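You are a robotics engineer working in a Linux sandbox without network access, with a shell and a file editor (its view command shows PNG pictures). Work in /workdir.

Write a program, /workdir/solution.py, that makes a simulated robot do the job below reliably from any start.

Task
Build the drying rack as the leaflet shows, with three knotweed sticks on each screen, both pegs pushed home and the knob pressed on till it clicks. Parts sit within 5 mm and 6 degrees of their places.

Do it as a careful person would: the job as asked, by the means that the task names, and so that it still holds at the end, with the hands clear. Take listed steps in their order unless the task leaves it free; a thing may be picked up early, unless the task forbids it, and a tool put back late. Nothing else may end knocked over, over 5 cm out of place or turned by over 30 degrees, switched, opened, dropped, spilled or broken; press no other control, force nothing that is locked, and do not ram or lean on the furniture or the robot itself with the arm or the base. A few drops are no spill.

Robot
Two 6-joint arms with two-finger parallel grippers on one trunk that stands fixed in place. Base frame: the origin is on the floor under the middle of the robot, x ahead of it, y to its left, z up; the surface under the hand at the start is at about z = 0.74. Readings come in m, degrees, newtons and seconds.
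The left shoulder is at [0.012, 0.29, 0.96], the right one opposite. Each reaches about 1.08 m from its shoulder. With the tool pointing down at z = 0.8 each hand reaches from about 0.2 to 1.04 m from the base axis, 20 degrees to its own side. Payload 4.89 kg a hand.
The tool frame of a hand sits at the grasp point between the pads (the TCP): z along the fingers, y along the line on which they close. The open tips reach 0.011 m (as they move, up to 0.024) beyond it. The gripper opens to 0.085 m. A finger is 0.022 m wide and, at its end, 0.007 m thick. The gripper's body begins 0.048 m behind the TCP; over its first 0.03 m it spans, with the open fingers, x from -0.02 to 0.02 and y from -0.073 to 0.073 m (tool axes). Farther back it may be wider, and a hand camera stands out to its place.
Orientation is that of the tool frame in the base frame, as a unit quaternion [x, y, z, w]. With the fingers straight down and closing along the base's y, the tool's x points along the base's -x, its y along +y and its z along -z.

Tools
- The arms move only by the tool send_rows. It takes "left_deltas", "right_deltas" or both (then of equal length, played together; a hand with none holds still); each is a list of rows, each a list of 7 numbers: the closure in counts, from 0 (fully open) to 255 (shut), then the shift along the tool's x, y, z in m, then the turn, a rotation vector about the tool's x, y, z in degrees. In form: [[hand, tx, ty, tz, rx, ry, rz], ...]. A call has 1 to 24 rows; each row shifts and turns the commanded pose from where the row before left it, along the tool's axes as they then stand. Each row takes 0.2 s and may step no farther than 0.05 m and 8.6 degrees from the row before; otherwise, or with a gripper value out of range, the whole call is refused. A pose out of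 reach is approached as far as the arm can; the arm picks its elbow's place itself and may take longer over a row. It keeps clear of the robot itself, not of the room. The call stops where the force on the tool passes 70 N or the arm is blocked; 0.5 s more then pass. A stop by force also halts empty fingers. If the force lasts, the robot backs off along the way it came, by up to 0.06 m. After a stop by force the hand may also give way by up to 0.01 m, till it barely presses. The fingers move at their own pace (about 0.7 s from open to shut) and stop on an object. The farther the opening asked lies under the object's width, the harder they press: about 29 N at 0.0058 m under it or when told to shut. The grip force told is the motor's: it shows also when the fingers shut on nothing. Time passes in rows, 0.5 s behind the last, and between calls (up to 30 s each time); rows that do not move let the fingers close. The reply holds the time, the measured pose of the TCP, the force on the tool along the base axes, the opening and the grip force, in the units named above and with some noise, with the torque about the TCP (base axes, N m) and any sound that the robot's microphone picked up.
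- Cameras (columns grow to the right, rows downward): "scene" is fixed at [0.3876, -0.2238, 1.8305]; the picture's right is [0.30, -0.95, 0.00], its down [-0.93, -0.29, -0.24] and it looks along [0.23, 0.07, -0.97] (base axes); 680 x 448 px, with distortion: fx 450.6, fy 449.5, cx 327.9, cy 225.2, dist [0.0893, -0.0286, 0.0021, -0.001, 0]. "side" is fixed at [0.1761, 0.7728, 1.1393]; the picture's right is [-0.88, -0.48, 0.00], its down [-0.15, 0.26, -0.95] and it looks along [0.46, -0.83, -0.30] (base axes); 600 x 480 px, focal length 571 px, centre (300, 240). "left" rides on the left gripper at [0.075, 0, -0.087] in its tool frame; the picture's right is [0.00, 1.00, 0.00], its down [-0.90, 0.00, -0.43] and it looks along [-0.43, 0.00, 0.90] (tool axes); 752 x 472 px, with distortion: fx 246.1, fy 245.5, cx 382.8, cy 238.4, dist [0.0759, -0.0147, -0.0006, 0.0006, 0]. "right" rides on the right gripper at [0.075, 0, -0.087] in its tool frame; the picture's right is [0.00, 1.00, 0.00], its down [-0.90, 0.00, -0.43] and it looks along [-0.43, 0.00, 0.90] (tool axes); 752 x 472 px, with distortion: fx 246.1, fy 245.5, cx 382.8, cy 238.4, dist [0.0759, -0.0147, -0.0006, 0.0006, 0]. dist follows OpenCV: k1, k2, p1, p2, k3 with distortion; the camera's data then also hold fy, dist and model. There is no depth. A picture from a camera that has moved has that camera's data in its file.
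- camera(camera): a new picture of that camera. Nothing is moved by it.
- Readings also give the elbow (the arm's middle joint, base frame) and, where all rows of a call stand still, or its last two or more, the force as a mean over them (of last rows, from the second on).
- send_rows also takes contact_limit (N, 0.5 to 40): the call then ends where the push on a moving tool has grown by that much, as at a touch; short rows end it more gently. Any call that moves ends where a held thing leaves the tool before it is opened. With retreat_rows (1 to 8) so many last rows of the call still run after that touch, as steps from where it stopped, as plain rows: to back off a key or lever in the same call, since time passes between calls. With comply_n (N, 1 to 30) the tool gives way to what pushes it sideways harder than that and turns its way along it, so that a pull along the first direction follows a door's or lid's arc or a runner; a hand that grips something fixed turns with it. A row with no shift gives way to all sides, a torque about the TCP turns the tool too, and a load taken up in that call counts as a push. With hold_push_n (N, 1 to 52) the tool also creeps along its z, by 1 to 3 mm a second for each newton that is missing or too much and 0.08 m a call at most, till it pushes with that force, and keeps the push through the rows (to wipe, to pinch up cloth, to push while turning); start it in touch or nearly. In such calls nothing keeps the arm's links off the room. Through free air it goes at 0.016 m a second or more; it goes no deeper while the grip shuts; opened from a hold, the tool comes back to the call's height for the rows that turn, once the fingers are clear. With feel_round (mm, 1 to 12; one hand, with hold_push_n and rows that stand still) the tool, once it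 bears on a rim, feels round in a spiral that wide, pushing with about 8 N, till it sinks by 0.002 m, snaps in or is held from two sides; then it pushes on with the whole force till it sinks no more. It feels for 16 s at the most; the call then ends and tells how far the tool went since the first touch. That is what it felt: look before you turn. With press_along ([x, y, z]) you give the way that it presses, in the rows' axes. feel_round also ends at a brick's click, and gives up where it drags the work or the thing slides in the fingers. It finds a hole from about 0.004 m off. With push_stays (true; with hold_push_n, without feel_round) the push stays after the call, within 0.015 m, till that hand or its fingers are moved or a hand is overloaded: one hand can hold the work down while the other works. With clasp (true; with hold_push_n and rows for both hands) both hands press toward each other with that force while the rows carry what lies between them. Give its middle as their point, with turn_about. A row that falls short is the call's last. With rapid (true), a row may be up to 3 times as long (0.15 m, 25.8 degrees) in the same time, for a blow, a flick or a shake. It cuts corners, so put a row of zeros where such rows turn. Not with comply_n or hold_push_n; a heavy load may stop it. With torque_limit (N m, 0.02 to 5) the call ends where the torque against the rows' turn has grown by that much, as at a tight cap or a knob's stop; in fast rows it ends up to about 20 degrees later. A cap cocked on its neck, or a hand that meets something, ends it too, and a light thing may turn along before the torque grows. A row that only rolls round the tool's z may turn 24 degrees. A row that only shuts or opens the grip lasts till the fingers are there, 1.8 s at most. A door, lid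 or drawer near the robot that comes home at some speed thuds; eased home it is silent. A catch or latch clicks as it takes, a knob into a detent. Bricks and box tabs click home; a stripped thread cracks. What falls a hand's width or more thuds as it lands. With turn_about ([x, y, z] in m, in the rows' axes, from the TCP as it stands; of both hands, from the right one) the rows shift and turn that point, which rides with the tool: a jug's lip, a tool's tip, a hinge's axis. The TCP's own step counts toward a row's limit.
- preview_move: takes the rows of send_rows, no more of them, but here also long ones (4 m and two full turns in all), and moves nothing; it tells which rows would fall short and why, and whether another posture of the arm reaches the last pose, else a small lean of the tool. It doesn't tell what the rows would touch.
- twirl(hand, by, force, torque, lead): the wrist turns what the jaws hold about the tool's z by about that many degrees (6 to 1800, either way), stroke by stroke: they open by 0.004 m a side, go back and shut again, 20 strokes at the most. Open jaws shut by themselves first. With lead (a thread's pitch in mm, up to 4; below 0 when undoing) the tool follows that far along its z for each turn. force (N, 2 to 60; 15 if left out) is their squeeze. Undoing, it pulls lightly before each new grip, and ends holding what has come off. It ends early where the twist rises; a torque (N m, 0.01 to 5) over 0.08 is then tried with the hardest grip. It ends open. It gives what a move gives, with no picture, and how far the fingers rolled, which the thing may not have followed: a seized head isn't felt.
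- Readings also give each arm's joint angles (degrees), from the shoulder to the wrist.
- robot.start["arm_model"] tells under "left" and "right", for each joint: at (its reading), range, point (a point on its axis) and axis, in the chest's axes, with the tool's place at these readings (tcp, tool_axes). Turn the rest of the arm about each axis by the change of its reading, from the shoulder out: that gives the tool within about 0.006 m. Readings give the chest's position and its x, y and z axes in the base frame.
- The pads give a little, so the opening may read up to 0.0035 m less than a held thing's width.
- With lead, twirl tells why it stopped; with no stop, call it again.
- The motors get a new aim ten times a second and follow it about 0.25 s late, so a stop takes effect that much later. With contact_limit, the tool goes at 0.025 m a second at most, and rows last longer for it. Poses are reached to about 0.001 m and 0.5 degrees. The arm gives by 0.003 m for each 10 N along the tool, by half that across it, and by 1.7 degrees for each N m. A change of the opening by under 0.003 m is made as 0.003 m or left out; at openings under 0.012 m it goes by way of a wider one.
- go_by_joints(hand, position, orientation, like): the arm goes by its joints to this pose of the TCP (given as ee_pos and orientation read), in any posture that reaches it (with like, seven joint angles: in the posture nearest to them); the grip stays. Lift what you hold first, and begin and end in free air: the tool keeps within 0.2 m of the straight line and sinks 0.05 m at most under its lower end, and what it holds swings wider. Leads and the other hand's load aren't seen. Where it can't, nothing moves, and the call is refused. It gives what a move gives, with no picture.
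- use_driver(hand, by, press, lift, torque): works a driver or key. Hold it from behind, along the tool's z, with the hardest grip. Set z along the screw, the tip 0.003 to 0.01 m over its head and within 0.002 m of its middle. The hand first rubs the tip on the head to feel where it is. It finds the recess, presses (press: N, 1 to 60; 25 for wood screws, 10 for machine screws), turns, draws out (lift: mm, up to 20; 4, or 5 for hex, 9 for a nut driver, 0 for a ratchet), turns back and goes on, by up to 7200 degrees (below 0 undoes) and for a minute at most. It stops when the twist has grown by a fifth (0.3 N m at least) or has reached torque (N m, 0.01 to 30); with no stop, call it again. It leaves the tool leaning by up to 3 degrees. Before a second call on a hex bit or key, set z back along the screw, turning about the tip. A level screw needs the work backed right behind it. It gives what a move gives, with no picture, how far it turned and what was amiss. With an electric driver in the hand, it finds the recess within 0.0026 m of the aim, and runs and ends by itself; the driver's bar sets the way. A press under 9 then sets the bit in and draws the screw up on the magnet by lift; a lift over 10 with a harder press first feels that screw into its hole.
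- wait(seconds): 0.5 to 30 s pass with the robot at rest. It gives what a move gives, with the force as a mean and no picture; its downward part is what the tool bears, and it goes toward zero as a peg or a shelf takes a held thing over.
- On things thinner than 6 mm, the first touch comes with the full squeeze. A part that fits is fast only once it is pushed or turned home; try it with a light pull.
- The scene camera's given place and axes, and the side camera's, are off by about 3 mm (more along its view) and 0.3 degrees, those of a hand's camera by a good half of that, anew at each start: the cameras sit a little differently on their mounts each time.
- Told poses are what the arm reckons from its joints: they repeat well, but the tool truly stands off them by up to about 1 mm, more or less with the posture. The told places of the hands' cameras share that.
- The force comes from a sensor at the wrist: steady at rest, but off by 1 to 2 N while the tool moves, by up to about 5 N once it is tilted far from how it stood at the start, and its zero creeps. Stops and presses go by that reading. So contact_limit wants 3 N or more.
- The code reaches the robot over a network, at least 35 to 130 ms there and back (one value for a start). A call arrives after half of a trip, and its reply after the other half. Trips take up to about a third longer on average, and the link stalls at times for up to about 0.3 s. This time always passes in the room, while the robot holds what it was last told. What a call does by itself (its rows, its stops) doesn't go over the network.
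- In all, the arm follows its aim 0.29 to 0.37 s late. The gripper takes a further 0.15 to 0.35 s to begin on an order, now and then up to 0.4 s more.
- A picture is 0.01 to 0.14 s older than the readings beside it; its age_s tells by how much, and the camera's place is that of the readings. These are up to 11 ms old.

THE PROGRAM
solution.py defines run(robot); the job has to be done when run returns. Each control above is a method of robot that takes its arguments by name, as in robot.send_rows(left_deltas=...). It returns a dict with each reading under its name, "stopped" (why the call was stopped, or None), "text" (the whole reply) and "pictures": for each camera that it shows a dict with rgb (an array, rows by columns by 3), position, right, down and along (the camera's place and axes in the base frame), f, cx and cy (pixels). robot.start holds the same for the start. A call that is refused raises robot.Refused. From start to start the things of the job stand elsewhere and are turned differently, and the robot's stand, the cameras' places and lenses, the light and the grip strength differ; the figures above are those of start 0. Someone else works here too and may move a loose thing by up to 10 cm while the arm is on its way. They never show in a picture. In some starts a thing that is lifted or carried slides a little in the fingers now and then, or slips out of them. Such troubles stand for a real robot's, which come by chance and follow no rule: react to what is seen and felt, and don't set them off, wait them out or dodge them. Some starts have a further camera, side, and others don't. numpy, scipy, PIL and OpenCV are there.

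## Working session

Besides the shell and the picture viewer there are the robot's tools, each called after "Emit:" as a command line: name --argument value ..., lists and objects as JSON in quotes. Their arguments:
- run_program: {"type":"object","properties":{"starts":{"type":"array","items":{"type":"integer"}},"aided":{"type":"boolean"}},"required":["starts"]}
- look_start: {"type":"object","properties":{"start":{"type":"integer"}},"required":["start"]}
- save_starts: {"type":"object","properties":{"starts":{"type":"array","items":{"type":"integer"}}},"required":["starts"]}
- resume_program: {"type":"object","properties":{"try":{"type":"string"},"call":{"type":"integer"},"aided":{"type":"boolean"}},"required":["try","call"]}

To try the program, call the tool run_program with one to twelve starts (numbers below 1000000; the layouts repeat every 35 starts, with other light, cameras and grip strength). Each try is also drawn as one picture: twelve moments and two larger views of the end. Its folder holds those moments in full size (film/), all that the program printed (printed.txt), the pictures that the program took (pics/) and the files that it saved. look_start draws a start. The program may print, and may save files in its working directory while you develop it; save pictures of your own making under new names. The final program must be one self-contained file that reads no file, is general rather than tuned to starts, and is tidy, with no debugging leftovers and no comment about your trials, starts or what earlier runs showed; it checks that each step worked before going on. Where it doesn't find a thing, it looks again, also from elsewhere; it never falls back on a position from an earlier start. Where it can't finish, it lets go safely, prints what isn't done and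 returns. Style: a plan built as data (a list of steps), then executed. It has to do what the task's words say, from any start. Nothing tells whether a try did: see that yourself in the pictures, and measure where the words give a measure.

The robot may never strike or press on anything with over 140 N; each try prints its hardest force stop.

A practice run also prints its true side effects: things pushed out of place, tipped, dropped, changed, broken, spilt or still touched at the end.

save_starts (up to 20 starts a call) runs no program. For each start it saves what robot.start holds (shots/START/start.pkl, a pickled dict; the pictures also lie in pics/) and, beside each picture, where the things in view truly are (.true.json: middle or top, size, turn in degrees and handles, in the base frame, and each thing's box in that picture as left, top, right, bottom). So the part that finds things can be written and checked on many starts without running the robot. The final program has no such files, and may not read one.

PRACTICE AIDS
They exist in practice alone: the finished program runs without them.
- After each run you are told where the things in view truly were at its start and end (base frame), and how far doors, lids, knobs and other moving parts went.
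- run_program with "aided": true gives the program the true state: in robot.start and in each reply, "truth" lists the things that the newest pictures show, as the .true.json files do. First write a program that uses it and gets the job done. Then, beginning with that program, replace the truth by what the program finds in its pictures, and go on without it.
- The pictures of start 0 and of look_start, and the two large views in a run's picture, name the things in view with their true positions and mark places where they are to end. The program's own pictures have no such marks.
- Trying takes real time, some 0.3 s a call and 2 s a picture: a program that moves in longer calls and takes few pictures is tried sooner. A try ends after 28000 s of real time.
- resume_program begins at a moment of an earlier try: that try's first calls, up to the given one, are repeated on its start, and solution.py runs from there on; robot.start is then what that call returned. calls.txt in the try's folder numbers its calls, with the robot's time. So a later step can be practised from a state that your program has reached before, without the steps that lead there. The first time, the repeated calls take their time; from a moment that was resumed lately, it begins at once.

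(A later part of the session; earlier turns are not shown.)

```bash
cd /workdir; cat src/a_geo.py src/b_shapes.py src/e_arm.py src/f_plan.py
```

```text
import copy
import itertools
from collections import Counter
from dataclasses import dataclass, field
from functools import lru_cache, reduce

import cv2
import numpy as np
from numpy.linalg import inv
from scipy.spatial import ConvexHull
from scipy.spatial.transform import Rotation

MM = 0.001
X, Y, Z = np.eye(3)


# ---------------------------------------------------------------------------
# Poses: 4 x 4 matrices in metres; angles are given in degrees
# ---------------------------------------------------------------------------

def pose(position=(0, 0, 0), rotation=np.eye(3)):
    T = np.eye(4)
    T[:3, :3], T[:3, 3] = rotation, position
    return T


def shift(x=0.0, y=0.0, z=0.0):
    """A pure translation, given in millimetres."""
    return pose(np.array([x, y, z]) * MM)


def turn(axis, degrees):
    return pose(rotation=cv2.Rodrigues(np.asarray(axis, float) * np.radians(degrees))[0])


def apply(T, points):
    return points @ T[:3, :3].T + T[:3, 3]


def unit(v):
    return v / np.maximum(np.linalg.norm(v, axis=-1, keepdims=True), 1e-12)


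def rotvec(R):
    return Rotation.from_matrix(R[:3, :3]).as_rotvec()


def heading(v):
    return float(np.degrees(np.arctan2(v[1], v[0])))


def nudged(T, twist):
    """T after a shift and a turn (radians) along its own axes."""
    return T @ pose(twist[:3], cv2.Rodrigues(np.asarray(twist[3:], float))[0])


def twist_between(A, B):
    D = inv(A) @ B
    return np.r_[D[:3, 3], rotvec(D)]


def apart(A, B):
    """Distance in millimetres and angle in degrees between two poses."""
    twist = twist_between(A, B)
    return np.linalg.norm(twist[:3]) / MM, np.degrees(np.linalg.norm(twist[3:]))


def between(A, B, share):
    return nudged(A, share * twist_between(A, B))


def swept(*poses, stride):
    """The poses, with so many in between that no step is over `stride` millimetres or 7.5 degrees."""
    result = [poses[0]]
    for a, b in zip(poses, poses[1:]):
        distance, angle = apart(a, b)
        count = int(max(distance / stride, angle / 7.5)) + 1
        result += [between(a, b, (k + 1) / count) for k in range(count)]
    return result


# ---------------------------------------------------------------------------
# Shapes: unions of convex pieces, with points sampled along their edges
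# ---------------------------------------------------------------------------

def span(value):
    return (-value, value) if np.isscalar(value) else value


def box(x, y, z):
    """Corners of a box; each extent is a (low, high) pair or a half width."""
    return np.array(list(itertools.product(span(x), span(y), span(z))), float)


def loft(*boxes):
    return np.vstack([box(*b) for b in boxes])


def lathe(*rings, sides=24):
    """Points of a convex body of revolution about z, from (radius, z) rings."""
    a = np.linspace(0, 2 * np.pi, sides, endpoint=False)
    return np.vstack([np.c_[r * np.cos(a), r * np.sin(a), np.full(sides, z)] for r, z in rings])


def mirrored(pieces, axis):
    return list(pieces) + [p * (1 - 2 * axis) for p in pieces]


class Shape:
    """Built from point clouds in millimetres, one for each convex piece. A plain one is mere ground in pictures."""

    def __init__(self, pieces, spacing=3.0, plain=False):
        self.plain = plain
        self.corners = [np.asarray(p, float) * MM for p in pieces]
        planes, samples = [], []
        for index, points in enumerate(self.corners):
            hull = ConvexHull(points)
            planes.append(np.unique(hull.equations.round(7), axis=0))
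            samples += [(index, *s) for s in self._edge_samples(hull, spacing * MM)]
        most = max(map(len, planes))
        self.planes = np.array([np.vstack([p] + [p[:1]] * (most - len(p))) for p in planes])
        owner, point, tangent, first, second = (np.array(c) for c in zip(*samples))
        self.skeleton = np.vstack([point, [p.mean(0) for p in self.corners]])
        exposed = np.ones(len(point), bool)
        for probe in (first - second, second - first, first + second):
            depth = self.distances(point + 0.1 * MM * unit(probe))
            depth[np.arange(len(point)), owner] = 1.0
            exposed &= depth.min(1) > 1e-6
        self.points, self.tangents = point[exposed], tangent[exposed]
        self.faces = np.stack([first[exposed], second[exposed]], 1)
        self.creased = (first * second).sum(1)[exposed] < np.cos(np.radians(50))
        every = np.vstack(self.corners)
        self.low, self.high = every.min(0), every.max(0)
        self.middle = (self.low + self.high) / 2
        self.radius = np.linalg.norm(every - self.middle, axis=1).max()

    @staticmethod
    def _edge_samples(hull, spacing):
        normals = hull.equations[:, :3]
        for facet, neighbours in enumerate(hull.neighbors):
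            for corner, other in enumerate(neighbours):
                if other > facet and normals[facet] @ normals[other] < 0.9999:
                    a, b = hull.points[np.delete(hull.simplices[facet], corner)]
                    count = int(np.linalg.norm(b - a) / spacing + 0.87) or 1
                    for share in (np.arange(count) + 0.5) / count:
                        yield a + share * (b - a), unit(b - a), normals[facet], normals[other]

    def distances(self, points):
        """For each point and piece a lower bound of the distance; negative inside."""
        flat = self.planes.reshape(-1, 4)
        return (points @ flat[:, :3].T + flat[:, 3]).reshape(len(points), *self.planes.shape[:2]).max(2)

    def box_distance(self, points):
        return np.maximum(self.low - points, points - self.high).max(-1)

    def cast(self, eye, rays):
        """How many ray lengths from the eye each ray first meets the shape; inf if never."""
        reach = np.full(len(rays), np.inf)
        near = np.linalg.norm(np.cross(unit(rays), self.middle - eye), axis=1) <= self.radius
        if near.any():
            flat = self.planes.reshape(-1, 4)
            slope = (rays[near] @ flat[:, :3].T).reshape(-1, *self.planes.shape[:2])
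            slope[np.abs(slope) < 1e-12] = 1e-12
            t = -(flat[:, :3] @ eye + flat[:, 3]).reshape(self.planes.shape[:2]) / slope
            enter = np.where(slope < 0, t, 0.0).max(2)
            leave = np.where(slope > 0, t, np.inf).min(2)
            reach[near] = np.where((0 < enter) & (enter < leave), enter, np.inf).min(1)
        return reach


def gap(shape, T, other, U, enough=0.02):
    """A lower bound of the distance between two placed shapes, capped at `enough`."""
    least = enough
    if np.linalg.norm(apply(T, shape.middle) - apply(U, other.middle)) < shape.radius + other.radius + enough:
        for a, b, into in ((shape, other, inv(U) @ T), (other, shape, inv(T) @ U)):
            points = apply(into, a.skeleton)
            points = points[b.box_distance(points) < least]
            if len(points):
                least = min(least, b.distances(points).min())
    return least


# ---------------------------------------------------------------------------
# The parts and the hand, in millimetres
# ---------------------------------------------------------------------------

TABLE_Z = 0.740
MAT_Z = 0.749
SLOT_X = 66.4
SIDE_HEIGHT = 141.5
RUNNER_TOPS = (15.1, 57.3, 99.5)
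NOTCH_PITCH = 34.0


def plate(length, width, z, holes):
    """A plate with square-cornered holes along x, each (centre, half length, half width)."""
    pieces, x = [], -length
    for centre, half, across in holes:
        pieces += [box((x, centre - half), width, z), *mirrored([box((centre - half, centre + half), (across, width), z)], Y)]
        x = centre + half
    return pieces + [box((x, length), width, z)]


def side_pieces():
    """Origin between the lower shoulders, runners towards +x."""
    pieces = [box(5, 55, (0, SIDE_HEIGHT)), loft((5, 30, (-20.5, 0)), (3, 28, (-24.5, -24.5))),
              box(5, 12, (SIDE_HEIGHT, 153.1)), *mirrored([box(5, (4.7, 12), (153.1, 163))], Y),
              loft((5, 12, (163, 168)), (2.6, 9.5, (172.5, 172.5)))]
    return pieces + [loft(((5, 13), 55, (z - 7, z - 2.4)), ((5, 13), 50.3, (z, z))) for z in RUNNER_TOPS]


def screen_pieces():
    """Origin under the middle notch, pull towards -y."""
    half = [loft(((52, 60), (-55.6, 46), (0, 12)), ((54, 58), (55, 55), (2, 10))),
            *(box((x - 4.9, x + 4.9), (-55.6, 47), (0.5, 4)) for x in (18, 36)),
            *mirrored([box((33.2, 38.8), y, (4, 11.8)) for y in ((8.9, 25.1), (42.9, 46.5))], Y)]
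    return [box(69, (-61.1, -55.6), (0, 22)), box(7.5, (-78.7, -61.1), (3.4, 20.7)),
            box(4.9, (-55.6, 47), (0.5, 4)), box(52, (47, 53), (0, 9.2)), *mirrored(half, X)]


HALF_TURN = turn(Z, 180)
BASE = Shape(plate(95, 62, (-32, 0), [(-SLOT_X, 5.7, 30.7), (SLOT_X, 5.7, 30.7)]), 4)
SIDE = Shape(side_pieces())
SCREEN = Shape(screen_pieces())
STICK = Shape([lathe((radius, -end), (radius, end))[:, [2, 0, 1]] for radius, end in ((7.9, 49), (3.8, 49.3))])
RAIL = Shape(plate(100, 22, (0, 12), [(-SLOT_X, 5.8, 13), (0, 4.4, 4.4), (SLOT_X, 5.8, 13)]), 2)
PEG = Shape([box((-15.2, 0), 6.5, (-3.9, 13.6)), loft(((0, 20.3), 3.9, 3.9), ((26.2, 26.2), 2.5, 2.5))], 1.2)
KNOB = Shape([lathe((2.9, -10.1), (4, -8.1), (4, 0)), lathe((10.9, 0), (10.9, 2), (8, 8.2)),
              lathe((8, 8.2), (13.8, 14), (13.8, 25), (11.7, 27.4))], 1.5)
KNOB_HOLDER = Shape(plate(15, 15, (0, 12), [(0, 4.6, 4.6)]), 2)
SIDE_HOLDER = Shape([box(18, 43, (-25, -0.5))], 5)
LEAFLET = Shape([apply(turn(Y, 30), box((0, 2), 210, (0, 300)))], 8, plain=True)
TABLE = Shape([box(2000, 2000, (-100, 0))], 2000, plain=True)
CLEATS = Shape(mirrored(mirrored([box((27.5, 33), (9, 22), (-8, -2))], X), Y), plain=True)
MATS = [Shape([box(150, half, 4.5)], 8, plain=True) for half in (153, 143.5)]

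CAMERA_MOUNT = pose((0.075, 0, -0.087), np.array([[0, 1, 0], [-0.9031, 0, -0.4294], [-0.4294, 0, 0.9031]]).T)
FULL_OPENING = 85.2


def tip_depth(opening):
    """How far the fingertips reach beyond the TCP; the pads swing on a link."""
    return np.sqrt(57.5 ** 2 - (opening / 2 - 5.6) ** 2) - 33.0


def pad_pieces(opening):
    inner, tip = opening / 2, tip_depth(opening)
    return mirrored([loft((11, (inner, inner + 6.5), (tip - 37.5, tip - 1.5)), (9.5, (inner, inner + 6.5), (tip, tip)))], Y)


OPEN_PADS = Shape([p + (0.15, 0, 0.5) for p in pad_pieces(FULL_OPENING)], 1)


@lru_cache(maxsize=None)
def hand_shapes(opening):
    """The fingertips and the rest of the hand, in the tool's frame."""
    inner, tip = opening / 2, tip_depth(opening)
    swing = 0.8 * (1 - opening / FULL_OPENING) - 0.12
    knuckle = (30.6 + 31.7 * np.cos(swing), -83.5 + 31.7 * np.sin(swing))
    pivot, heel = (inner + 7.5, tip - 44.5), (inner + 25.5, tip - 51)

    def joints(half_width, *centres):
        return np.vstack([lathe((6.5, -half_width), (6.5, half_width), sides=8)[:, [2, 0, 1]] + (0, *c) for c in centres])

    def prism(half_width, *corners):
        return np.array([(x, y, z) for x, z in corners for y in span(half_width)])

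    backing = box(11, (inner + 6.5, inner + 12.5), (tip - 40, tip - 6))
    links = [np.vstack([joints(15, pivot), joints(20, (13.2, -77.5))]), joints(15, pivot, heel, knuckle, (30.6, -83.5))]
    body = [loft((14, 15, (-48, -48)), (14, 39, (-98, -80))), lathe((38, -97), (38, -145), sides=12),
            box((-54, -30), 16, (-118, -82))]
    camera = [prism(13, (62, -93), (87, -81), (97, -101), (72, -113)), prism(6, (36, -108), (36, -121), (70, -94), (74, -104))]
    return Shape([*pad_pieces(opening), *mirrored([backing], Y)], 3), Shape([*mirrored(links, Y), *body, *camera], 6)


# ---------------------------------------------------------------------------
# An arm: kinematics, moves, grip and camera
# ---------------------------------------------------------------------------

class Setback(Exception):
    """An attempt went wrong in a way that a new attempt may put right."""


class Chain:
    """The joints of one arm, from the robot's own model of it. Angles here are in radians."""

    def __init__(self, start, name, tool):
        model = start["arm_model"][name]
        chest = pose(start["chest position"], np.array(start["chest axes"]).T)
        self.used = [k for k, axis in enumerate(model["axis"]) if np.any(axis)]
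        self.points = apply(chest, np.array(model["point"])[self.used])
        self.axes = unit(np.array(model["axis"])[self.used] @ chest[:3, :3].T)
        self.home = np.radians(model["at"])[self.used]
        self.limits = np.radians(np.array(model["range"])[self.used] + [6, -6])
        self.tool = tool

    def forward(self, q):
        """The tool's pose, and a point and the direction of each joint's axis."""
        T, points, axes = np.eye(4), [], []
        for point, axis, angle in zip(self.points, self.axes, q - self.home):
            points.append(apply(T, point))
            axes.append(T[:3, :3] @ axis)
            R = cv2.Rodrigues(axis * angle)[0]
            T = T @ pose(point - R @ point, R)
        return T @ self.tool, np.array(points), np.array(axes)

    def solve(self, goal):
        """Joint angles for a tool pose in the arm's usual posture; None if there are none."""
        q = self.home.copy()
        swing = heading(goal[:3, 3] - self.points[0]) - heading(self.tool[:3, 3] - self.points[0])
        q[0] += np.radians(swing) * self.axes[0, 2]
        T, _, axes = self.forward(q)
        q[-1] += rotvec(goal @ inv(T)) @ axes[-1]
        for _ in range(15):
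            T, points, axes = self.forward(q)
            error = np.r_[goal[:3, 3] - T[:3, 3], rotvec(goal @ inv(T))]
            if np.abs(error).max() < 1e-4:
                q[-1] = (q[-1] + np.pi) % (2 * np.pi) - np.pi
                within = ((q > self.limits[:, 0]) & (q < self.limits[:, 1])).all()
                return q if within and abs(axes[3] @ axes[5]) < 0.94 else None
            J = np.vstack([np.cross(axes, T[:3, 3] - points).T, axes.T])
            step = np.linalg.solve(J.T @ J + 1e-5 * np.eye(6), J.T @ error)
            q += step * min(1, 0.5 / np.abs(step).max())
        return None

    def bones(self, q):
        """Centres of balls, 0.05 m in radius, that cover the forearm and the wrist."""
        T, points, axes = self.forward(q)
        wrist = points[-1] - 0.1 * T[:3, 2]
        corners = [points[2], points[3], points[4], wrist, (wrist + points[-1]) / 2]
        return np.vstack([np.linspace(a, b, int(np.linalg.norm(b - a) / 0.03) + 2) for a, b in zip(corners, corners[1:])])


EFFORT = np.array([0.04, 0.02, 0.02, 0.01, 0.01, 0.03])
HOVER = 50


class Arm:
    """One arm with its hand.

    aim:      the pose that it is taken to be told; the readings scatter about it and keep it true
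    load:     the thing that it holds, at the pose `in_hand` and with the opening `held_at`
    way_back: the poses by which a load leaves its work; an empty hand backs off by `depth` millimetres
    """

    def __init__(self, robot, name):
        self.robot, self.name = robot, name
        self.reply = robot.start
        self.chain = Chain(robot.start, name, self.T)
        self.aim = self.T
        self.asked = FULL_OPENING
        self.mount = None
        self.load, self.in_hand, self.held_at = None, np.eye(4), 0.0
        self.way_back, self.depth = [], 0
        self.clicks = 0

    def reading(self, what):
        return np.array(self.reply[f"{self.name}_{what}"], float)

    @property
    def T(self):
        return pose(self.reading("ee_pos"), Rotation.from_quat(self.reading("orientation")).as_matrix())

    @property
    def joints(self):
        return np.radians(self.reading("joint angles"))[self.chain.used]

    @property
    def opening(self):
        return float(self.reading("grip_width")) / MM

    @property
    def shapes(self):
        return hand_shapes(round(self.opening))

    def holds(self):
        return self.load is not None and self.opening > self.held_at - 3

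    def effort(self, *postures):
        """Roughly the seconds that it takes to go through the postures."""
        return sum(np.degrees(np.abs(b - a)) @ EFFORT for a, b in zip((self.joints, *postures), postures))

    def rows(self, twists):
        closure = int(round(np.clip(255 * (1 - self.asked / FULL_OPENING), 0, 255)))
        return {f"{self.name}_deltas": [[closure, *map(float, t[:3]), *map(float, np.degrees(t[3:]))] for t in twists]}

    def can_follow(self, poses):
        """Asks the robot, which also knows its own body, whether the poses are within reach."""
        stops = [self.aim, *poses[::-1 - len(poses) // 24][::-1]]
        reply = self.robot.preview_move(**self.rows(map(twist_between, stops, stops[1:])))
        note("  preview", reply["text"][:300]) if "short" in reply["text"] or not DEV.setdefault("pv", 0) else None; DEV["pv"] = 1  # dev
        return "short by" not in reply["text"]

    def send(self, twists, **options):
        """Sends rows; tells why they were cut short, or None."""
        goal = reduce(nudged, twists, self.aim)
        self.reply = self.robot.send_rows(**self.rows(twists), **options)
        log_move(self, twists, options, goal)  # dev
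        distance, angle = apart(goal, self.T)
        self.aim = between(goal, self.T, 0.35 if distance < 1.5 and angle < 0.7 else 1)
        self.clicks += any(sound in self.reply["text"] for sound in ("click", "snap"))
        if self.load and not self.holds():
            raise Setback(f"the {self.load.kind.name} has slipped out of the fingers")
        return self.reply["stopped"] or ("out of reach" if "out of reach" in self.reply["text"] else None)

    def move(self, *poses, stride=40, **options):
        """Straight moves through the poses."""
        stops = swept(self.aim, *poses, stride=stride)[1:]
        for first in range(0, len(stops), 24):
            chunk = [self.aim, *stops[first:first + 24]]
            stopped = self.send(list(map(twist_between, chunk, chunk[1:])), **options)
            if stopped:
                return stopped
        return None

    def advance(self, goal):
        """Brings the empty fingers to a pose along their own direction, the last of the way gently."""
        self.depth = HOVER
        self.move(goal @ shift(z=-25))
        self.move(goal, contact_limit=6)
        if apart(self.T, goal)[0] > 2:
            raise Setback("the fingers met something on their way")

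    def grip(self, opening):
        if opening != self.asked:
            self.asked = opening
            self.send([np.zeros(6)])

    def look(self):
        """A new picture from this hand, placed by the tool's pose and the camera's true mount."""
        view = View(self.robot.camera(camera=self.name)["pictures"][self.name])
        log_view(self, view)  # dev
        view.T = self.T @ (CAMERA_MOUNT if self.mount is None else self.mount)
        view.blockers = [(shape, self.T) for shape in self.shapes]
        return view


# ---------------------------------------------------------------------------
# The plan: how each kind of part is held, and the steps of the leaflet
# ---------------------------------------------------------------------------

SAME = (np.eye(4),)
EITHER_WAY = (np.eye(4), HALF_TURN)


@dataclass(frozen=True, eq=False)
class Handling:
    """Lengths in millimetres. All lists have their likeliest entry first.

    width, openings, release: the opening while it is held, before it is taken, and to let go of it
    grasps: (rank, pose of the tool in the part's frame); a lower rank is better
    spins:  turns that leave the part looking the same, to choose from when taking it
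    play:   how far it may stand off its place in the rack, along and about its own axes
    """
    width: float
    openings: tuple
    release: float
    grasps: tuple
    spins: tuple
    play: tuple


def grasp(tips, camera_heading, lean, width):
    """The fingertips at a point, from above; the hand leans towards its camera by `lean`."""
    return shift(*tips) @ turn(Z, camera_heading) @ turn(Y, lean) @ turn(X, 180) @ shift(z=-tip_depth(width))


def corner(lean):
    """How far a leaning pad's corner hangs below the middle of its tip."""
    return 11 * abs(np.sin(np.radians(lean)))


HANDLING = {
    side_kind: Handling(
        10, (32, 22), 24,
        tuple((abs(lean), grasp((0, 0, 145 + corner(lean)), end, lean, 10))
              for lean in (0, 12, -12, 24, -24) for end in (90, -90)),
        SAME, (0.5, 0.5, 0.3, 0.15, 0.4, 0.3)),
    screen_kind: Handling(
        16, (32, 22), 25,
        tuple(enumerate(grasp((0, -63 - 11 * np.cos(np.radians(lean)), 3 + corner(lean)), end, lean, 15)
                        for end, lean in ((90, -30), (90, -18), (-90, 15), (90, -4), (-90, 3), (-90, 30)))),
        SAME, (1, 1, 0.3, 0.2, 0.2, 0.6)),
    stick_kind: Handling(
        16, (30, 24, 20), 20,
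        tuple(enumerate(grasp((along, 0, -depth - 0.3 * corner(lean)), 0, lean, 16) for depth in (4, 2.5) for along, lean in (
            (15, 0), (2, 0), (36, 0), (-20, 0), (12, -12), (0, 15), (12, -25), (0, 28)))),
        tuple(turn(X, roll) @ end for roll in (0, 8, -8) for end in EITHER_WAY), (2, 0.7, 0.5, 0.1, 0.5, 0.5)),
    rail_kind: Handling(
        44, (60, 52), 54,
        tuple(enumerate(grasp((along, 0, 2.5 + corner(lean)), 0, lean, 44) for lean in (0, 15, -15) for along in (0, 25, -25))),
        EITHER_WAY, (1.5, 0.8, 0.3, 0.2, 0.2, 0.5)),
    peg_kind: Handling(
        13, (28, 20), 21,
        tuple(enumerate(grasp((along, 0, height + corner(lean)), end, lean, 13) for height in (-1.7, 9) for end, lean in (
            (180, 10), (180, 0), (180, -12), (180, 25), (0, 0), (0, 15), (0, -15), (180, -25), (0, 28), (0, -28))
            for along in (-8, -3))),
        SAME, (1, 0.5, 0.3, 1, 1, 2)),
    knob_kind: Handling(
        27.6, (44, 35), 38,
        tuple(enumerate(shift(z=18) @ grasp((0, 0, 0), 0, lean, 27.6) @ shift(z=depth)
                        for depth in (6, 0) for lean in (15, 0, -15, -82, 48, -68, -96, 60, -52, 36, -38))),
        tuple(turn(Z, angle) for angle in (180, 0, 168, 192, 90, -90, 45, -45, 135, -135)), (0.5, 0.5, 1, 1, 1, 0.1)),
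}


@dataclass(frozen=True, eq=False)
class Step:
    """An action on the part `name`, whose `place` is given in the rack's frame; the `hosts` take that part.

    way_in:  offsets from its seat through which the part comes; it is looked at in the first two
    seats:   offsets from its place at which it may be let go, best first
    way_out: how far the hand then backs off, in millimetres
    push:    the newtons with which it may be pushed in
    short:   the millimetres by which it may stop short of its seat
    leeway:  how far from its place it may be seen afterwards, along and about its own axes
    """
    action: str
    name: str
    kind: Kind
    place: np.ndarray
    hosts: tuple = ()
    way_in: tuple = ()
    seats: tuple = SAME
    way_out: float = 45
    push: float = 6
    short: float = 3
    leeway: tuple = (3.5, 3.5, 3.5, 4, 4, 4)

    @property
    def nudges(self):
        """Shifts across the way in, to try one after the other where the part is blocked."""
        across = np.eye(3)[np.argsort(np.abs(self.way_in[1][:3, 3]))[:2]]
        return [np.zeros(3)] * 2 + [side * 1.5 * MM * axis for axis in across for side in (1, -1)]

    def __str__(self):
        return f"{self.action} the {self.name}"


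STICK_SEATS = tuple(shift(0, aside, drop) @ turn(X, roll) @ end for drop, aside, roll in (
    (1.5, 0, 0), (3.5, 0, 0), (3, 0, 12), (3, 0, -12), (5, 0, 0), (5, 0, 13), (5, 0, -13), (5.5, 3, 0), (5.5, -3, 0),
    (8, 3, 0), (8, -3, 0), (8, 0, 14), (8, 0, -14)) for end in EITHER_WAY)
KNOB_SEATS = tuple(turn(Z, side * angle) for angle in (90, 65, 115, 40, 140, 15, 165) for side in (1, -1))


def leaflet_steps():
    """The rack's frame: origin on top of the base, x along it, front towards -y."""
    ends = {"first": np.eye(4), "second": HALF_TURN}
    sides = tuple(f"{end} side" for end in ends)
    steps = [Step("make room round", "base", base_kind, np.eye(4))]
    steps += [Step("fit", f"{end} side", side_kind, T @ shift(-SLOT_X), ("base",), (shift(z=55), shift(z=30)))
              for end, T in ends.items()]
    for level, height in zip(("bottom", "middle", "top"), RUNNER_TOPS):
        screen = Step("fit", f"{level} screen", screen_kind, shift(0, 0.6, height), sides,
                      (shift(0, -140, 8), shift(0, -118, 6), shift(0, -3, 4)), (shift(z=0.5),))
        steps.append(screen)
        for notch, y in (("front", -NOTCH_PITCH), ("middle", 0), ("back", NOTCH_PITCH)):
            steps.append(Step("fit", f"{notch} stick of the {screen.name}", stick_kind, screen.place @ shift(0, y, 12),
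                              (screen.name,), (shift(z=155 - height), shift(z=20)), STICK_SEATS, max(45, 135 - height),
                              leeway=(3.5, 3, 2.5, 4, 2.5, 4)))
    steps.append(Step("fit", "rail", rail_kind, shift(z=SIDE_HEIGHT), sides, (shift(z=60), shift(z=36)), EITHER_WAY))
    for end, T in ends.items():
        home, side = T @ shift(-SLOT_X - 5, 0, SIDE_HEIGHT + 15.9), (f"{end} side",)
        steps.append(Step("fit", f"{end} peg", peg_kind, home @ shift(x=-12), side, (shift(-21, 0, 12), shift(x=-7)),
                          (shift(z=0.9),), push=3.5, leeway=(12, 3, 3, 8, 8, 12)))
        steps.append(Step("push home", f"{end} peg", peg_kind, home, side))
    knob = "knob", knob_kind, shift(z=SIDE_HEIGHT + 12), ("rail",)
    steps.append(Step("fit", *knob, (shift(z=35), shift(z=15)), KNOB_SEATS, push=8, short=8, leeway=(3, 3, 9, 10, 10, 10)))
    return steps + [Step("press on", *knob)]


PLAN = leaflet_steps()
```

```bash
cd /workdir; cat src/c_vis.py src/d_find.py
```

```text
# ---------------------------------------------------------------------------
# Pictures, and fitting a shape's edges to them
# ---------------------------------------------------------------------------

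def saturation(rgb):
    return (rgb.max(-1) - rgb.min(-1)) / (rgb.max(-1) + 20)


def brightness(rgb):
    return np.log(rgb.mean(-1) + 40)


def darkness(rgb):
    return -brightness(rgb)


@dataclass(frozen=True)
class Tint:
    """A colour as log(red / green) and log(green / blue), with the range of its brightness."""
    warm: float
    yellow: float
    level: tuple = (30, 300)
    slack: float = 0.09

    def __call__(self, rgb):
        r, g, b = np.moveaxis(np.log(rgb + 4), -1, 0)
        size = np.hypot(self.warm, self.yellow)
        along = ((r - g) * self.warm + (g - b) * self.yellow) / size ** 2
        across = ((r - g) * self.yellow - (g - b) * self.warm) / size
        top = rgb.max(-1)
        lit = np.clip(np.minimum(top / self.level[0], self.level[1] / (top + 1)), 0, 1) ** 3
        return lit * np.clip((along - 0.25) / 0.45, 0, 1) * np.exp(-0.5 * (across / self.slack) ** 4)


class View:
    """One picture with its camera. `blockers` are the (shape, pose) pairs of the robot in it."""

    def __init__(self, picture):
        axes = np.array([picture["right"], picture["down"], picture["along"]]).T
        self.T = pose(picture["position"], Rotation.from_matrix(axes).as_matrix())
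        self.focal = np.array([picture["f"], picture.get("fy", picture["f"])], float)
        self.centre = np.array([picture["cx"], picture["cy"]], float) - 0.5
        self.lens = np.array(picture.get("dist", np.zeros(5)), float)
        self.blockers = []
        rgb = np.asarray(picture["rgb"], np.float32)[..., :3]
        self.size = np.array(rgb.shape[1::-1])
        coarse = cv2.resize(rgb, None, fx=0.2, fy=0.2, interpolation=cv2.INTER_AREA).reshape(-1, 3)
        greys = coarse[(coarse.min(1) > 0.72 * coarse.max(1)) & (coarse.max(1) > 70) & (coarse.max(1) < 250)]
        white = np.median(greys if len(greys) > 50 else coarse, axis=0)
        self.rgb = rgb * (150 / np.maximum(white, 1)).astype(np.float32)

    @property
    def eye(self):
        return self.T[:3, 3]

    def project(self, points):
        """Pixels of the points; those behind the camera or far aside land outside the picture."""
        q = (points - self.eye) @ self.T[:3, :3]
        depth = np.maximum(q[..., 2], 1e-6)
        x, y = np.clip(q[..., 0] / depth, -4, 4), np.clip(q[..., 1] / depth, -4, 4)
        r = np.minimum(x * x + y * y, 3.2)
        k1, k2, p1, p2, k3 = self.lens
        scale = 1 + r * (k1 + r * (k2 + r * k3))
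        bent = np.stack([x * scale + 2 * p1 * x * y + p2 * (r + 2 * x * x),
                         y * scale + 2 * p2 * x * y + p1 * (r + 2 * y * y)], -1)
        return bent * self.focal + self.centre

    def lift(self, pixels):
        """Points one metre deep on the sight lines through the pixels."""
        flat = cv2.undistortPoints(((pixels - self.centre) / self.focal).reshape(-1, 1, 2), np.eye(3), self.lens)
        return apply(self.T, np.c_[flat.reshape(-1, 2), np.ones(len(pixels))])

    def shows(self, pixels, border=3):
        return ((pixels >= border) & (pixels <= self.size - 1 - border)).all(-1)

    def sample(self, pixels, image=None):
        pixels = pixels.astype(np.float32)
        return cv2.remap(self.rgb if image is None else image, pixels[..., 0], pixels[..., 1],
                         cv2.INTER_LINEAR, borderMode=cv2.BORDER_REPLICATE)

    def reach(self, points, placed):
        """Share of the way to each point at which the sight line first meets a placed shape."""
        nearest = np.full(len(points), np.inf)
        for shape, T in placed:
            rays = (points - self.eye) @ T[:3, :3]
            nearest = np.minimum(nearest, shape.cast(apply(inv(T), self.eye), rays))
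        return nearest

    def open_mask(self, placed):
        """An image that is 1 where neither the robot nor a placed shape is in the way."""
        small = self.size // 6
        pixels = (np.stack(np.meshgrid(*map(np.arange, small)), -1) + 0.5) * self.size / small
        free = np.isinf(self.reach(self.lift(pixels.reshape(-1, 2)), [*self.blockers, *placed]))
        return cv2.resize(free.reshape(small[::-1]).astype(np.float32), tuple(self.size)) ** 4

    def patches(self, shape, T, others):
        """The colours where the placed shape should show, and those of the free ground around it."""
        pixels = self.project(apply(T, shape.skeleton))
        pixels = pixels[self.shows(pixels)]
        if len(pixels) < 8:
            return np.zeros((0, 3)), np.zeros((0, 3))
        rim = 0.012 * self.focal[0] / np.linalg.norm(apply(T, shape.middle) - self.eye)
        grid = np.stack(np.meshgrid(*np.linspace(pixels.min(0) - rim, pixels.max(0) + rim, 40).T), -1).reshape(-1, 2)
        grid = grid[self.shows(grid)]
        far, colours = self.lift(grid), self.sample(grid[None])[0]
        own = self.reach(far, [(shape, T)])
        rest = self.reach(far, [*((s, U) for s, U in others if not s.plain), *self.blockers])
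        return colours[own < rest], colours[np.isinf(own) & np.isinf(rest)]


class Outline:
    """The edges of a placed shape that one view can show, with the picture's response across them."""

    STEP = 0.5

    def __init__(self, shape, T, view, others, reach_px, cue):
        self.view = view
        sight = unit(apply(inv(T), view.eye) - shape.points)
        facing = np.einsum("nij,nj->ni", shape.faces, sight)
        rim = (facing.max(1) > 0) & (facing.min(1) <= 0)
        keep = rim | (shape.creased & (facing.min(1) > 0.12))
        keep &= np.abs((sight * shape.tangents).sum(1)) < 0.96
        keep &= view.shows(view.project(apply(T, shape.points)), 5)
        keep = np.flatnonzero(keep)
        keep = keep[view.reach(apply(T, shape.points[keep]), [(shape, T)]) > 0.997]
        self.thinning = 1 + len(keep) // 500
        keep = keep[::self.thinning]
        outward = unit(np.cross(sight[keep], shape.tangents[keep]))
        outward *= np.sign((outward * shape.faces[keep].sum(1)).sum(1))[:, None]
        points, outward = apply(T, shape.points[keep]), outward @ T[:3, :3].T
        pixel = np.linalg.norm(points - view.eye, axis=1, keepdims=True) / view.focal[0]
        others = [*((s, U) for s, U in others if not s.plain), *view.blockers]
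        beside = [view.reach(points + k * pixel * outward, others) for k in (2.5, -1.5)]
        seen = np.minimum(*beside) > 1 - 2 / view.focal[0]
        own = view.reach(points + 2.5 * pixel * outward, [(shape, T)])
        self.bare = (rim[keep] & np.isinf(own) & np.isinf(beside[0]))[seen]
        self.local, points, outward = shape.points[keep][seen], points[seen], outward[seen]
        self.pixels = view.project(points)
        along = unit(view.project(points + 1e-4 * shape.tangents[keep][seen] @ T[:3, :3].T) - self.pixels)
        self.normals = along[:, ::-1] * [1, -1]
        self.normals *= np.sign(((view.project(points + 1e-4 * outward) - self.pixels) * self.normals).sum(1))[:, None]
        self.offsets = np.arange(-np.ceil(reach_px), np.ceil(reach_px) + 0.1, self.STEP)
        if len(points):
            self.slope, self.response = self._respond(along, cue)

    def _respond(self, along, cue):
        """Edges against the bare background count only where the cue falls from inside to outside."""
        padded = np.arange(-4, len(self.offsets) + 4) * self.STEP + self.offsets[0]
        line = self.pixels[:, None] + padded[None, :, None] * self.normals[:, None]
        colour = np.mean([self.view.sample(line + k * along[:, None]) for k in (-1.2, 0, 1.2)], axis=0)
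        inner, outer = colour[:, :-8], colour[:, 8:]
        slope = np.linalg.norm(colour[:, 6:-2] - colour[:, 2:-6], axis=2)
        level = 0.5 * (inner.mean(2) + outer.mean(2)) + 40
        gate = np.where(self.bare[:, None], np.clip(0.1 + (cue(inner) - cue(outer)) / 0.15, 0.1, 1.0), 0.6)
        return slope, gate * np.tanh(slope / level / 0.3)

    def moved(self, T):
        """How far each edge point has gone across its edge at pose T, in pixels."""
        return ((self.view.project(apply(T, self.local)) - self.pixels) * self.normals).sum(1)

    def jacobian(self, frame, inside):
        """The same for small twists of a frame that carries the shape at `inside`."""
        here = self.moved(frame @ inside)
        return np.stack([(self.moved(nudged(frame, 1e-5 * axis) @ inside) - here) / 1e-5 for axis in np.eye(6)], 1)

    def matches(self, expected, width):
        """The offset and strength of the likeliest picture edge near each expected offset."""
        s = self.slope
        peak = np.zeros(s.shape, bool)
        peak[:, 1:-1] = (s[:, 1:-1] >= s[:, :-2]) & (s[:, 1:-1] > s[:, 2:])
        nearness = np.exp(-0.5 * ((self.offsets - expected[:, None]) / width) ** 2)
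        best = np.clip(np.argmax(self.response * peak * nearness, 1), 1, s.shape[1] - 2)
        row = np.arange(len(s))
        a, b, c = s[row, best - 1], s[row, best], s[row, best + 1]
        refined = np.clip(0.5 * (a - c) / np.minimum(a - 2 * b + c, -1e-6), -0.5, 0.5)
        return self.offsets[best] + refined * self.STEP, self.response[row, best] * peak[row, best]


@dataclass
class Fit:
    """A fitted pose. `edges` is the mean strength of the picture's edges at the `count` points of its outline."""
    T: np.ndarray
    edges: float = 0.0
    count: int = 0
    colour: float = 0.0

    @property
    def merit(self):
        return self.edges * self.colour

    @property
    def believed(self):
        return self.edges > 0.27 and self.merit > 0.17

    @property
    def evidence(self):
        """Unlike the merit, this grows with each further edge that the pose explains."""
        return self.count * (self.edges - 0.2) * max(self.colour, 0.01)


def fit(members, views, others, doubt, frame=None, cue=saturation):
    """Moves (shape, pose) pairs as one body onto the edges in the views; gives the first one's pose.

    `doubt` is how far they may be off, in millimetres and degrees along the axes of `frame`.
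    Without a frame these are the robot's axes, through the first shape's middle.
    """
    sigma = np.array(doubt, float) * np.repeat([MM, np.radians(1)], 3)
    first = pose(apply(members[0][1], members[0][0].middle)) if frame is None else frame
    carried = [(shape, inv(first) @ T) for shape, T in members]

    def outlines(frame, reach_px):
        placed = [(shape, frame @ inside) for shape, inside in carried]
        found = [(Outline(shape, T, view, [*others, *placed[:k], *placed[k + 1:]], reach_px(view), cue), carried[k][1])
                 for k, (shape, T) in enumerate(placed) for view in views]
        return [(outline, inside) for outline, inside in found if len(outline.local)]

    def search_px(view):
        travel = 2.5 * (sigma[:3].max() + sigma[3:].max() * members[0][0].radius)
        return np.clip(travel * view.focal[0] / max(np.linalg.norm(first[:3, 3] - view.eye), 0.08), 4, 60)

    frame = nudged(first, coarse_twist(outlines(first, search_px), first, sigma))
    for widths in ((2.5, 2.0, 1.5), (1.2, 1.0, 0.8, 0.8)):
        seen = outlines(frame, lambda view: 2.5 * widths[0])
        if sum(len(o.local) for o, _ in seen) < 8:
            return Fit(members[0][1])
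        J = np.vstack([o.jacobian(frame, inside) for o, inside in seen])
        for width in widths:
            now = [o.moved(frame @ inside) for o, inside in seen]
            found, strength = np.hstack([o.matches(n, width) for (o, _), n in zip(seen, now)])
            error = found - np.hstack(now)
            weight = strength * np.clip(1 - (error / (2 * width)) ** 2, 0, 1) ** 2
            information = J.T @ (J * weight[:, None]) + np.diag(sigma ** -2)
            pull = J.T @ (weight * error) - twist_between(first, frame) / sigma ** 2
            frame = nudged(frame, np.linalg.solve(information, pull))
    shares = np.hstack([np.full(len(o.local), o.thinning) for o, _ in seen])
    edges = np.average(strength * np.exp(-0.5 * (error / 1.2) ** 2), weights=shares)
    return Fit(frame @ carried[0][1], float(edges), int(shares.sum()))


def coarse_twist(outlines, frame, sigma):
    """The best of many twists within the doubt, judged by the edge responses."""
    noise = np.random.default_rng(0).standard_normal((1500, 6)).clip(-2.5, 2.5)
    noise[0] = 0
    some = slice(None, None, 1 + sum(len(o.local) for o, _ in outlines) // 400)
    tables = [(o.response[some], o.jacobian(frame, inside)[some], o.offsets) for o, inside in outlines]
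    best = np.zeros(6)
    for scale, blur in ((1.0, 3.0), (0.4, 2.0), (0.15, 1.0)) if tables else ():
        twists = best + noise * sigma * scale
        score, count = 0, 0
        for response, J, offsets in tables:
            smooth = cv2.GaussianBlur(response, (0, 1), blur)
            column = ((J @ twists.T - offsets[0]) / Outline.STEP + 0.5).clip(0, len(offsets) - 1).astype(int)
            score, count = score + np.take_along_axis(smooth, column, 1).sum(0), count + len(J)
        best = twists[np.argmax(score / count - 0.002 * ((twists / sigma) ** 2).sum(1))]
    return best


def calibrated_mount(views):
    """Where a hand's camera really sits, from views in which that hand is wide open."""
    seen = [copy.copy(view) for view in views]
    for view in seen:
        view.T, view.blockers = CAMERA_MOUNT, []
    pads = fit([(OPEN_PADS, np.eye(4))], seen, [], (1.5, 1.5, 1.5, 0.01, 0.01, 0.01), cue=darkness)
    return inv(pads.T) @ CAMERA_MOUNT


# ---------------------------------------------------------------------------
# Finding things: colour maps seen from above propose poses, the edge fit tests them
# ---------------------------------------------------------------------------

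CELL = 0.002
WORK_AREA = np.array([[0.20, -0.76], [1.10, 0.62]])


def lying(shape, rotation=np.eye(4), on=(TABLE_Z + MAT_Z) / 2):
    """The pose in which a turned shape rests on a level, with its middle over the origin."""
    points = apply(rotation, np.vstack(shape.corners))
    middle = (points.min(0) + points.max(0)) / 2
    return pose((-middle[0], -middle[1], on - points[:, 2].min())) @ rotation


@dataclass(frozen=True)
class Rest:
    """A way to lie. The template matches `poses[0]` over `turns`; all poses are then tried there.

    `levels` are the millimetres by which it rests lower or higher than these poses: on the table or on a mat.
    """
    poses: tuple
    turns: tuple = tuple(range(0, 180, 6))
    doubt: tuple = (3, 3, 4, 3, 3, 4)
    slices: tuple = ()
    levels: tuple = (-4.5, 4.5)
    odds: float = 1.0


@dataclass(frozen=True, eq=False)
class Kind:
    """Things without a tint are pale and told apart by `bearing`: the way in which they lie from the base."""
    name: str
    shape: Shape
    tint: Tint | None
    rests: tuple
    count: int = 1
    bearing: float | None = None

    @property
    def cue(self):
        return saturation if self.tint else brightness


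def turned(T, count):
    return tuple(turn(Z, 360 * k / count) @ T for k in range(count))


DARK_WOOD = Tint(0.30, 0.20, (30, 140))
PALE_WOOD = Tint(0.16, 0.25, (100, 300))
SQUARE = tuple(range(-16, 17, 2))
ALL_ROUND = tuple(range(0, 360, 12))
FLAT = (4, 4, 0.3, 0.1, 0.1, 2)

side_kind = Kind("side", SIDE, Tint(0.39, 0.42), (
    Rest(turned(pose((0, 0, MAT_Z + 0.026)), 2), doubt=(5, 5, 1, 0.7, 0.7, 4),
         slices=(0.785, 0.85, 0.91, 0.94), levels=(0,)),), 2)
base_kind = Kind("base", BASE, DARK_WOOD, (Rest((lying(BASE, on=TABLE_Z),), doubt=(3, 3, 1, 0.5, 0.5, 4), levels=(0,)),))
rail_kind = Kind("rail", RAIL, DARK_WOOD, (Rest((lying(RAIL),)),))
screen_kind = Kind("screen", SCREEN, PALE_WOOD, (Rest(turned(lying(SCREEN) @ shift(y=-9), 4), tuple(range(0, 90, 5))),), 3)
stick_kind = Kind("stick", STICK, Tint(-0.10, 0.49), (Rest((lying(STICK),)),), 9)
knob_kind = Kind("knob", KNOB, Tint(0.9, 0.05, slack=0.2), (
    Rest(turned(shift(x=-6) @ lying(KNOB, turn(Y, 96)), 8), (0,), (2.5, 2.5, 3, 2, 2, 12)),
    Rest((pose((0, 0, MAT_Z + 0.012)),), (0,), (3, 3, 1, 1, 1, 1), levels=(0,))))
holder_kind = Kind("knob holder", KNOB_HOLDER, PALE_WOOD, (
    Rest((lying(KNOB_HOLDER, on=MAT_Z),), tuple(range(0, 90, 10)), (2, 2, 0.5, 0.5, 0.5, 6), levels=(0,)),))
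peg_kind = Kind("peg", PEG, Tint(0.15, 0.45, (70, 300)), (
    Rest((lying(PEG),), ALL_ROUND, (2, 2, 4, 4, 4, 8)),
    Rest(tuple(lying(PEG, turn(X, roll)) for roll in (90, -90, 180)), ALL_ROUND, (2, 2, 4, 4, 4, 8), odds=0.8)), 2)
leaflet_kind = Kind("leaflet", LEAFLET, None, (Rest((pose((0, 0, TABLE_Z)),), SQUARE, (3, 14, 1, 0.3, 1, 2)),), bearing=0)
mat_kinds = [Kind("mat", shape, None, (Rest((lying(shape, on=TABLE_Z),), SQUARE, FLAT),), bearing=bearing)
             for shape, bearing in zip(MATS, (100, -100))]


def footprint(points_by_piece, size):
    mask = np.zeros((2 * size + 1,) * 2, np.uint8)
    for points in points_by_piece:
        cells = np.round(16 * (points[:, 1::-1] / CELL + size)).astype(np.int32)
        cv2.fillConvexPoly(mask, cv2.convexHull(cells), 255, cv2.LINE_8, 4)
    return mask > 0


def grown(mask, cells):
    disc = cv2.getStructuringElement(cv2.MORPH_ELLIPSE, (2 * cells + 1,) * 2)
    return cv2.dilate(mask.astype(np.uint8), disc) > 0


def templates(kind, rest, heading_degrees):
    """(height, kernel) pairs that weigh a thing's inside against a band around it."""
    pieces = [apply(turn(Z, heading_degrees) @ rest.poses[0], p) for p in kind.shape.corners]
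    every = np.vstack(pieces)
    low, high = every[:, 2].min(), every[:, 2].max()
    size = int(np.abs(every[:, :2]).max() / CELL) + 10
    whole = footprint(pieces, size)
    if rest.slices:
        cuts = [(z, footprint([p for p in pieces if p[:, 2].min() <= z <= p[:, 2].max()], size)) for z in rest.slices]
        bands = [(z, cut, grown(whole, 4) & ~cut) for z, cut in cuts]
    elif kind.tint:
        blur = int(0.3 * (high - low) / CELL)
        bands = [(0.3 * low + 0.7 * high, whole, grown(whole, blur + 4) & ~grown(whole, blur))]
    else:
        grounded = grown(footprint([every[every[:, 2] < MAT_Z + MM]], size), 6)
        bands = [(MAT_Z - 0.004, whole & grown(~whole, 3) & grounded, grown(whole, 3) & ~whole & grounded)]
    return [(z, (inside / inside.sum() - 0.85 * outside / outside.sum()).astype(np.float32) / len(bands))
            for z, inside, outside in bands]


class Finder:
    """Looks for things in a set of views, within an area; `tall` things hide what is behind them."""

    def __init__(self, views, tall=(), area=WORK_AREA):
        self.views, self.corner = views, area[0]
        self.masks = [view.open_mask(tall) for view in views]
        self.cells = np.stack(np.meshgrid(*(np.arange(*limits, CELL) for limits in area.T), indexing="ij"), -1)

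    def layer(self, tint, z):
        """How well the views agree on the tint (or, without one, on pale borders) at height z."""
        points = np.dstack([self.cells, np.full(self.cells.shape[:2], z)])
        total, weights = 0, 0.02
        for view, mask in zip(self.views, self.masks):
            pixels = view.project(points)
            weight = view.shows(pixels) * view.sample(pixels, mask) * unit(view.eye - points)[..., 2] ** 2
            colours = view.sample(pixels)
            if tint:
                value = tint(colours)
            else:
                level = brightness(colours)
                value = np.tanh((level - cv2.GaussianBlur(level, (0, 0), 3)) / 0.03) * (saturation(colours) < 0.15)
            total, weights = total + weight * value, weights + weight
        return (total / weights).astype(np.float32)

    def proposals(self, kind, rest, known):
        """Poses about the origin at which the rest's template matches, best first."""
        taken = np.zeros(self.cells.shape[:2], np.uint8)
        for shape, T in known if kind.tint else ():
            if not shape.plain:
                cells = (apply(T, np.vstack(shape.corners))[:, :2] - self.corner) / CELL
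                cv2.fillConvexPoly(taken, cv2.convexHull(cells[:, ::-1].round().astype(np.int32)), 1)
        layer = lru_cache(maxsize=None)(lambda z: self.layer(kind.tint, z) * (1 - taken))
        scores = np.array([sum(cv2.filter2D(layer(round(z, 3)), -1, kernel, borderType=cv2.BORDER_CONSTANT)
                               for z, kernel in templates(kind, rest, angle)) for angle in rest.turns])
        best, angles = scores.max(0), scores.argmax(0)
        for T in (T for shape, T in known if shape is BASE and kind.bearing is not None):
            best *= unit(self.cells - T[:2, 3]) @ turn(Z, kind.bearing)[:2, 0] > 0.6
        for _ in range(kind.count + 5):
            cell = np.unravel_index(best.argmax(), best.shape)
            if best[cell] < 0.12:
                return
            T = pose((*self.cells[cell], 0)) @ turn(Z, rest.turns[angles[cell]])
            yield best[cell], T, rest
            best[np.abs(self.cells - self.cells[cell]).max(-1) < 0.012] = 0
            best[kind.shape.box_distance(apply(inv(T @ rest.poses[0]), np.dstack(
                [self.cells, np.full(best.shape, apply(rest.poses[0], kind.shape.middle)[2])]))) < 0] = 0

    def find(self, kind, known, count):
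        """Up to `count` well-supported fits that clash neither with `known` nor with each other."""
        proposals = sorted((p for rest in kind.rests for p in self.proposals(kind, rest, known)), key=lambda p: -p[0])
        found = []
        tested = []  # dev
        for score, T, rest in proposals:
            if len(found) >= count and score < 0.75 * min(s for s, _ in found):
                break
            views = self.clearest(kind.shape, T @ rest.poses[0])
            best = likeliest(judge(kind, T @ lie, views, known, rest.doubt) for lie in rest.poses)
            best.colour *= rest.odds
            tested.append((round(float(score), 2), round(best.edges, 2), round(best.colour, 2), best.T[:3, 3].round(3)))  # dev
            if best.believed:
                found.append((score, settled(kind, best, views, known) if kind.tint else best))
        self.tested = tested  # dev
        kept = []
        for _, best in sorted(found, key=lambda f: -f[1].merit):
            placed = [*known, *((kind.shape, k.T) for k in kept)]
            if kind.shape.plain or all(shape.plain or gap(kind.shape, best.T, shape, T) > -3 * MM for shape, T in placed):
                kept.append(best)
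        return kept[:count]

    def clearest(self, shape, T):
        """The three views that show most of a placed shape, and from nearest."""
        points = apply(T, shape.skeleton[::1 + len(shape.skeleton) // 40])
        scores = []
        for view, mask in zip(self.views, self.masks):
            pixels = view.project(points)
            seen = view.shows(pixels) * view.sample(pixels[None], mask)[0]
            scores.append(seen.mean() / np.linalg.norm(points.mean(0) - view.eye))
        return [self.views[k] for k in np.argsort(scores)[::-1][:3]]


def judge(kind, start, views, others, doubt, frame=None):
    """Fits a thing's edges, and measures how well its colour stands out there."""
    result = fit([(kind.shape, start)], views, others, doubt, frame, kind.cue)
    own, around = (np.vstack(c) for c in zip(*(view.patches(kind.shape, result.T, others) for view in views)))
    if len(own) and kind.tint:
        result.colour = float(kind.tint(own).mean() - kind.tint(around).sum() / (len(around) + 1))
    elif len(own):
        result.colour = float(np.mean(saturation(own) < 0.15))
    return result


def likeliest(fits):
    """The fit with most evidence; one that comes later must be clearly better."""
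    return reduce(lambda best, other: other if other.evidence > best.evidence + 0.06 * abs(best.evidence) else best, fits)


def settled(kind, free, views, others):
    """The same thing at rest on a level, unless the freely fitted pose suits the pictures clearly better."""
    up, middle = free.T[2, :3], apply(free.T, kind.shape.middle)
    rest, lie = max(((rest, lie) for rest in kind.rests for lie in rest.poses), key=lambda pair: pair[1][2, :3] @ up)
    upright = Rotation.align_vectors([Z], [free.T[:3, :3] @ lie[2, :3]])[0].as_matrix() @ free.T[:3, :3]
    sight, results = middle - views[0].eye, []
    for level in rest.levels:
        moved = middle + sight * (apply(lie, kind.shape.middle)[2] + level * MM - middle[2]) / min(sight[2], -0.02)
        start = pose(moved - upright @ kind.shape.middle, upright)
        if all(gap(kind.shape, start, shape, T) > -2 * MM for shape, T in others if shape in MATS):
            results.append(fit([(kind.shape, start)], views, others, (1.5, 1.5, 0.3, 0.3, 0.3, 1.5), cue=kind.cue))
    best = max(results, key=lambda result: result.edges, default=free)
    return Fit(best.T, best.edges, best.count, free.colour) if best.edges > free.edges - 0.05 else free
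```

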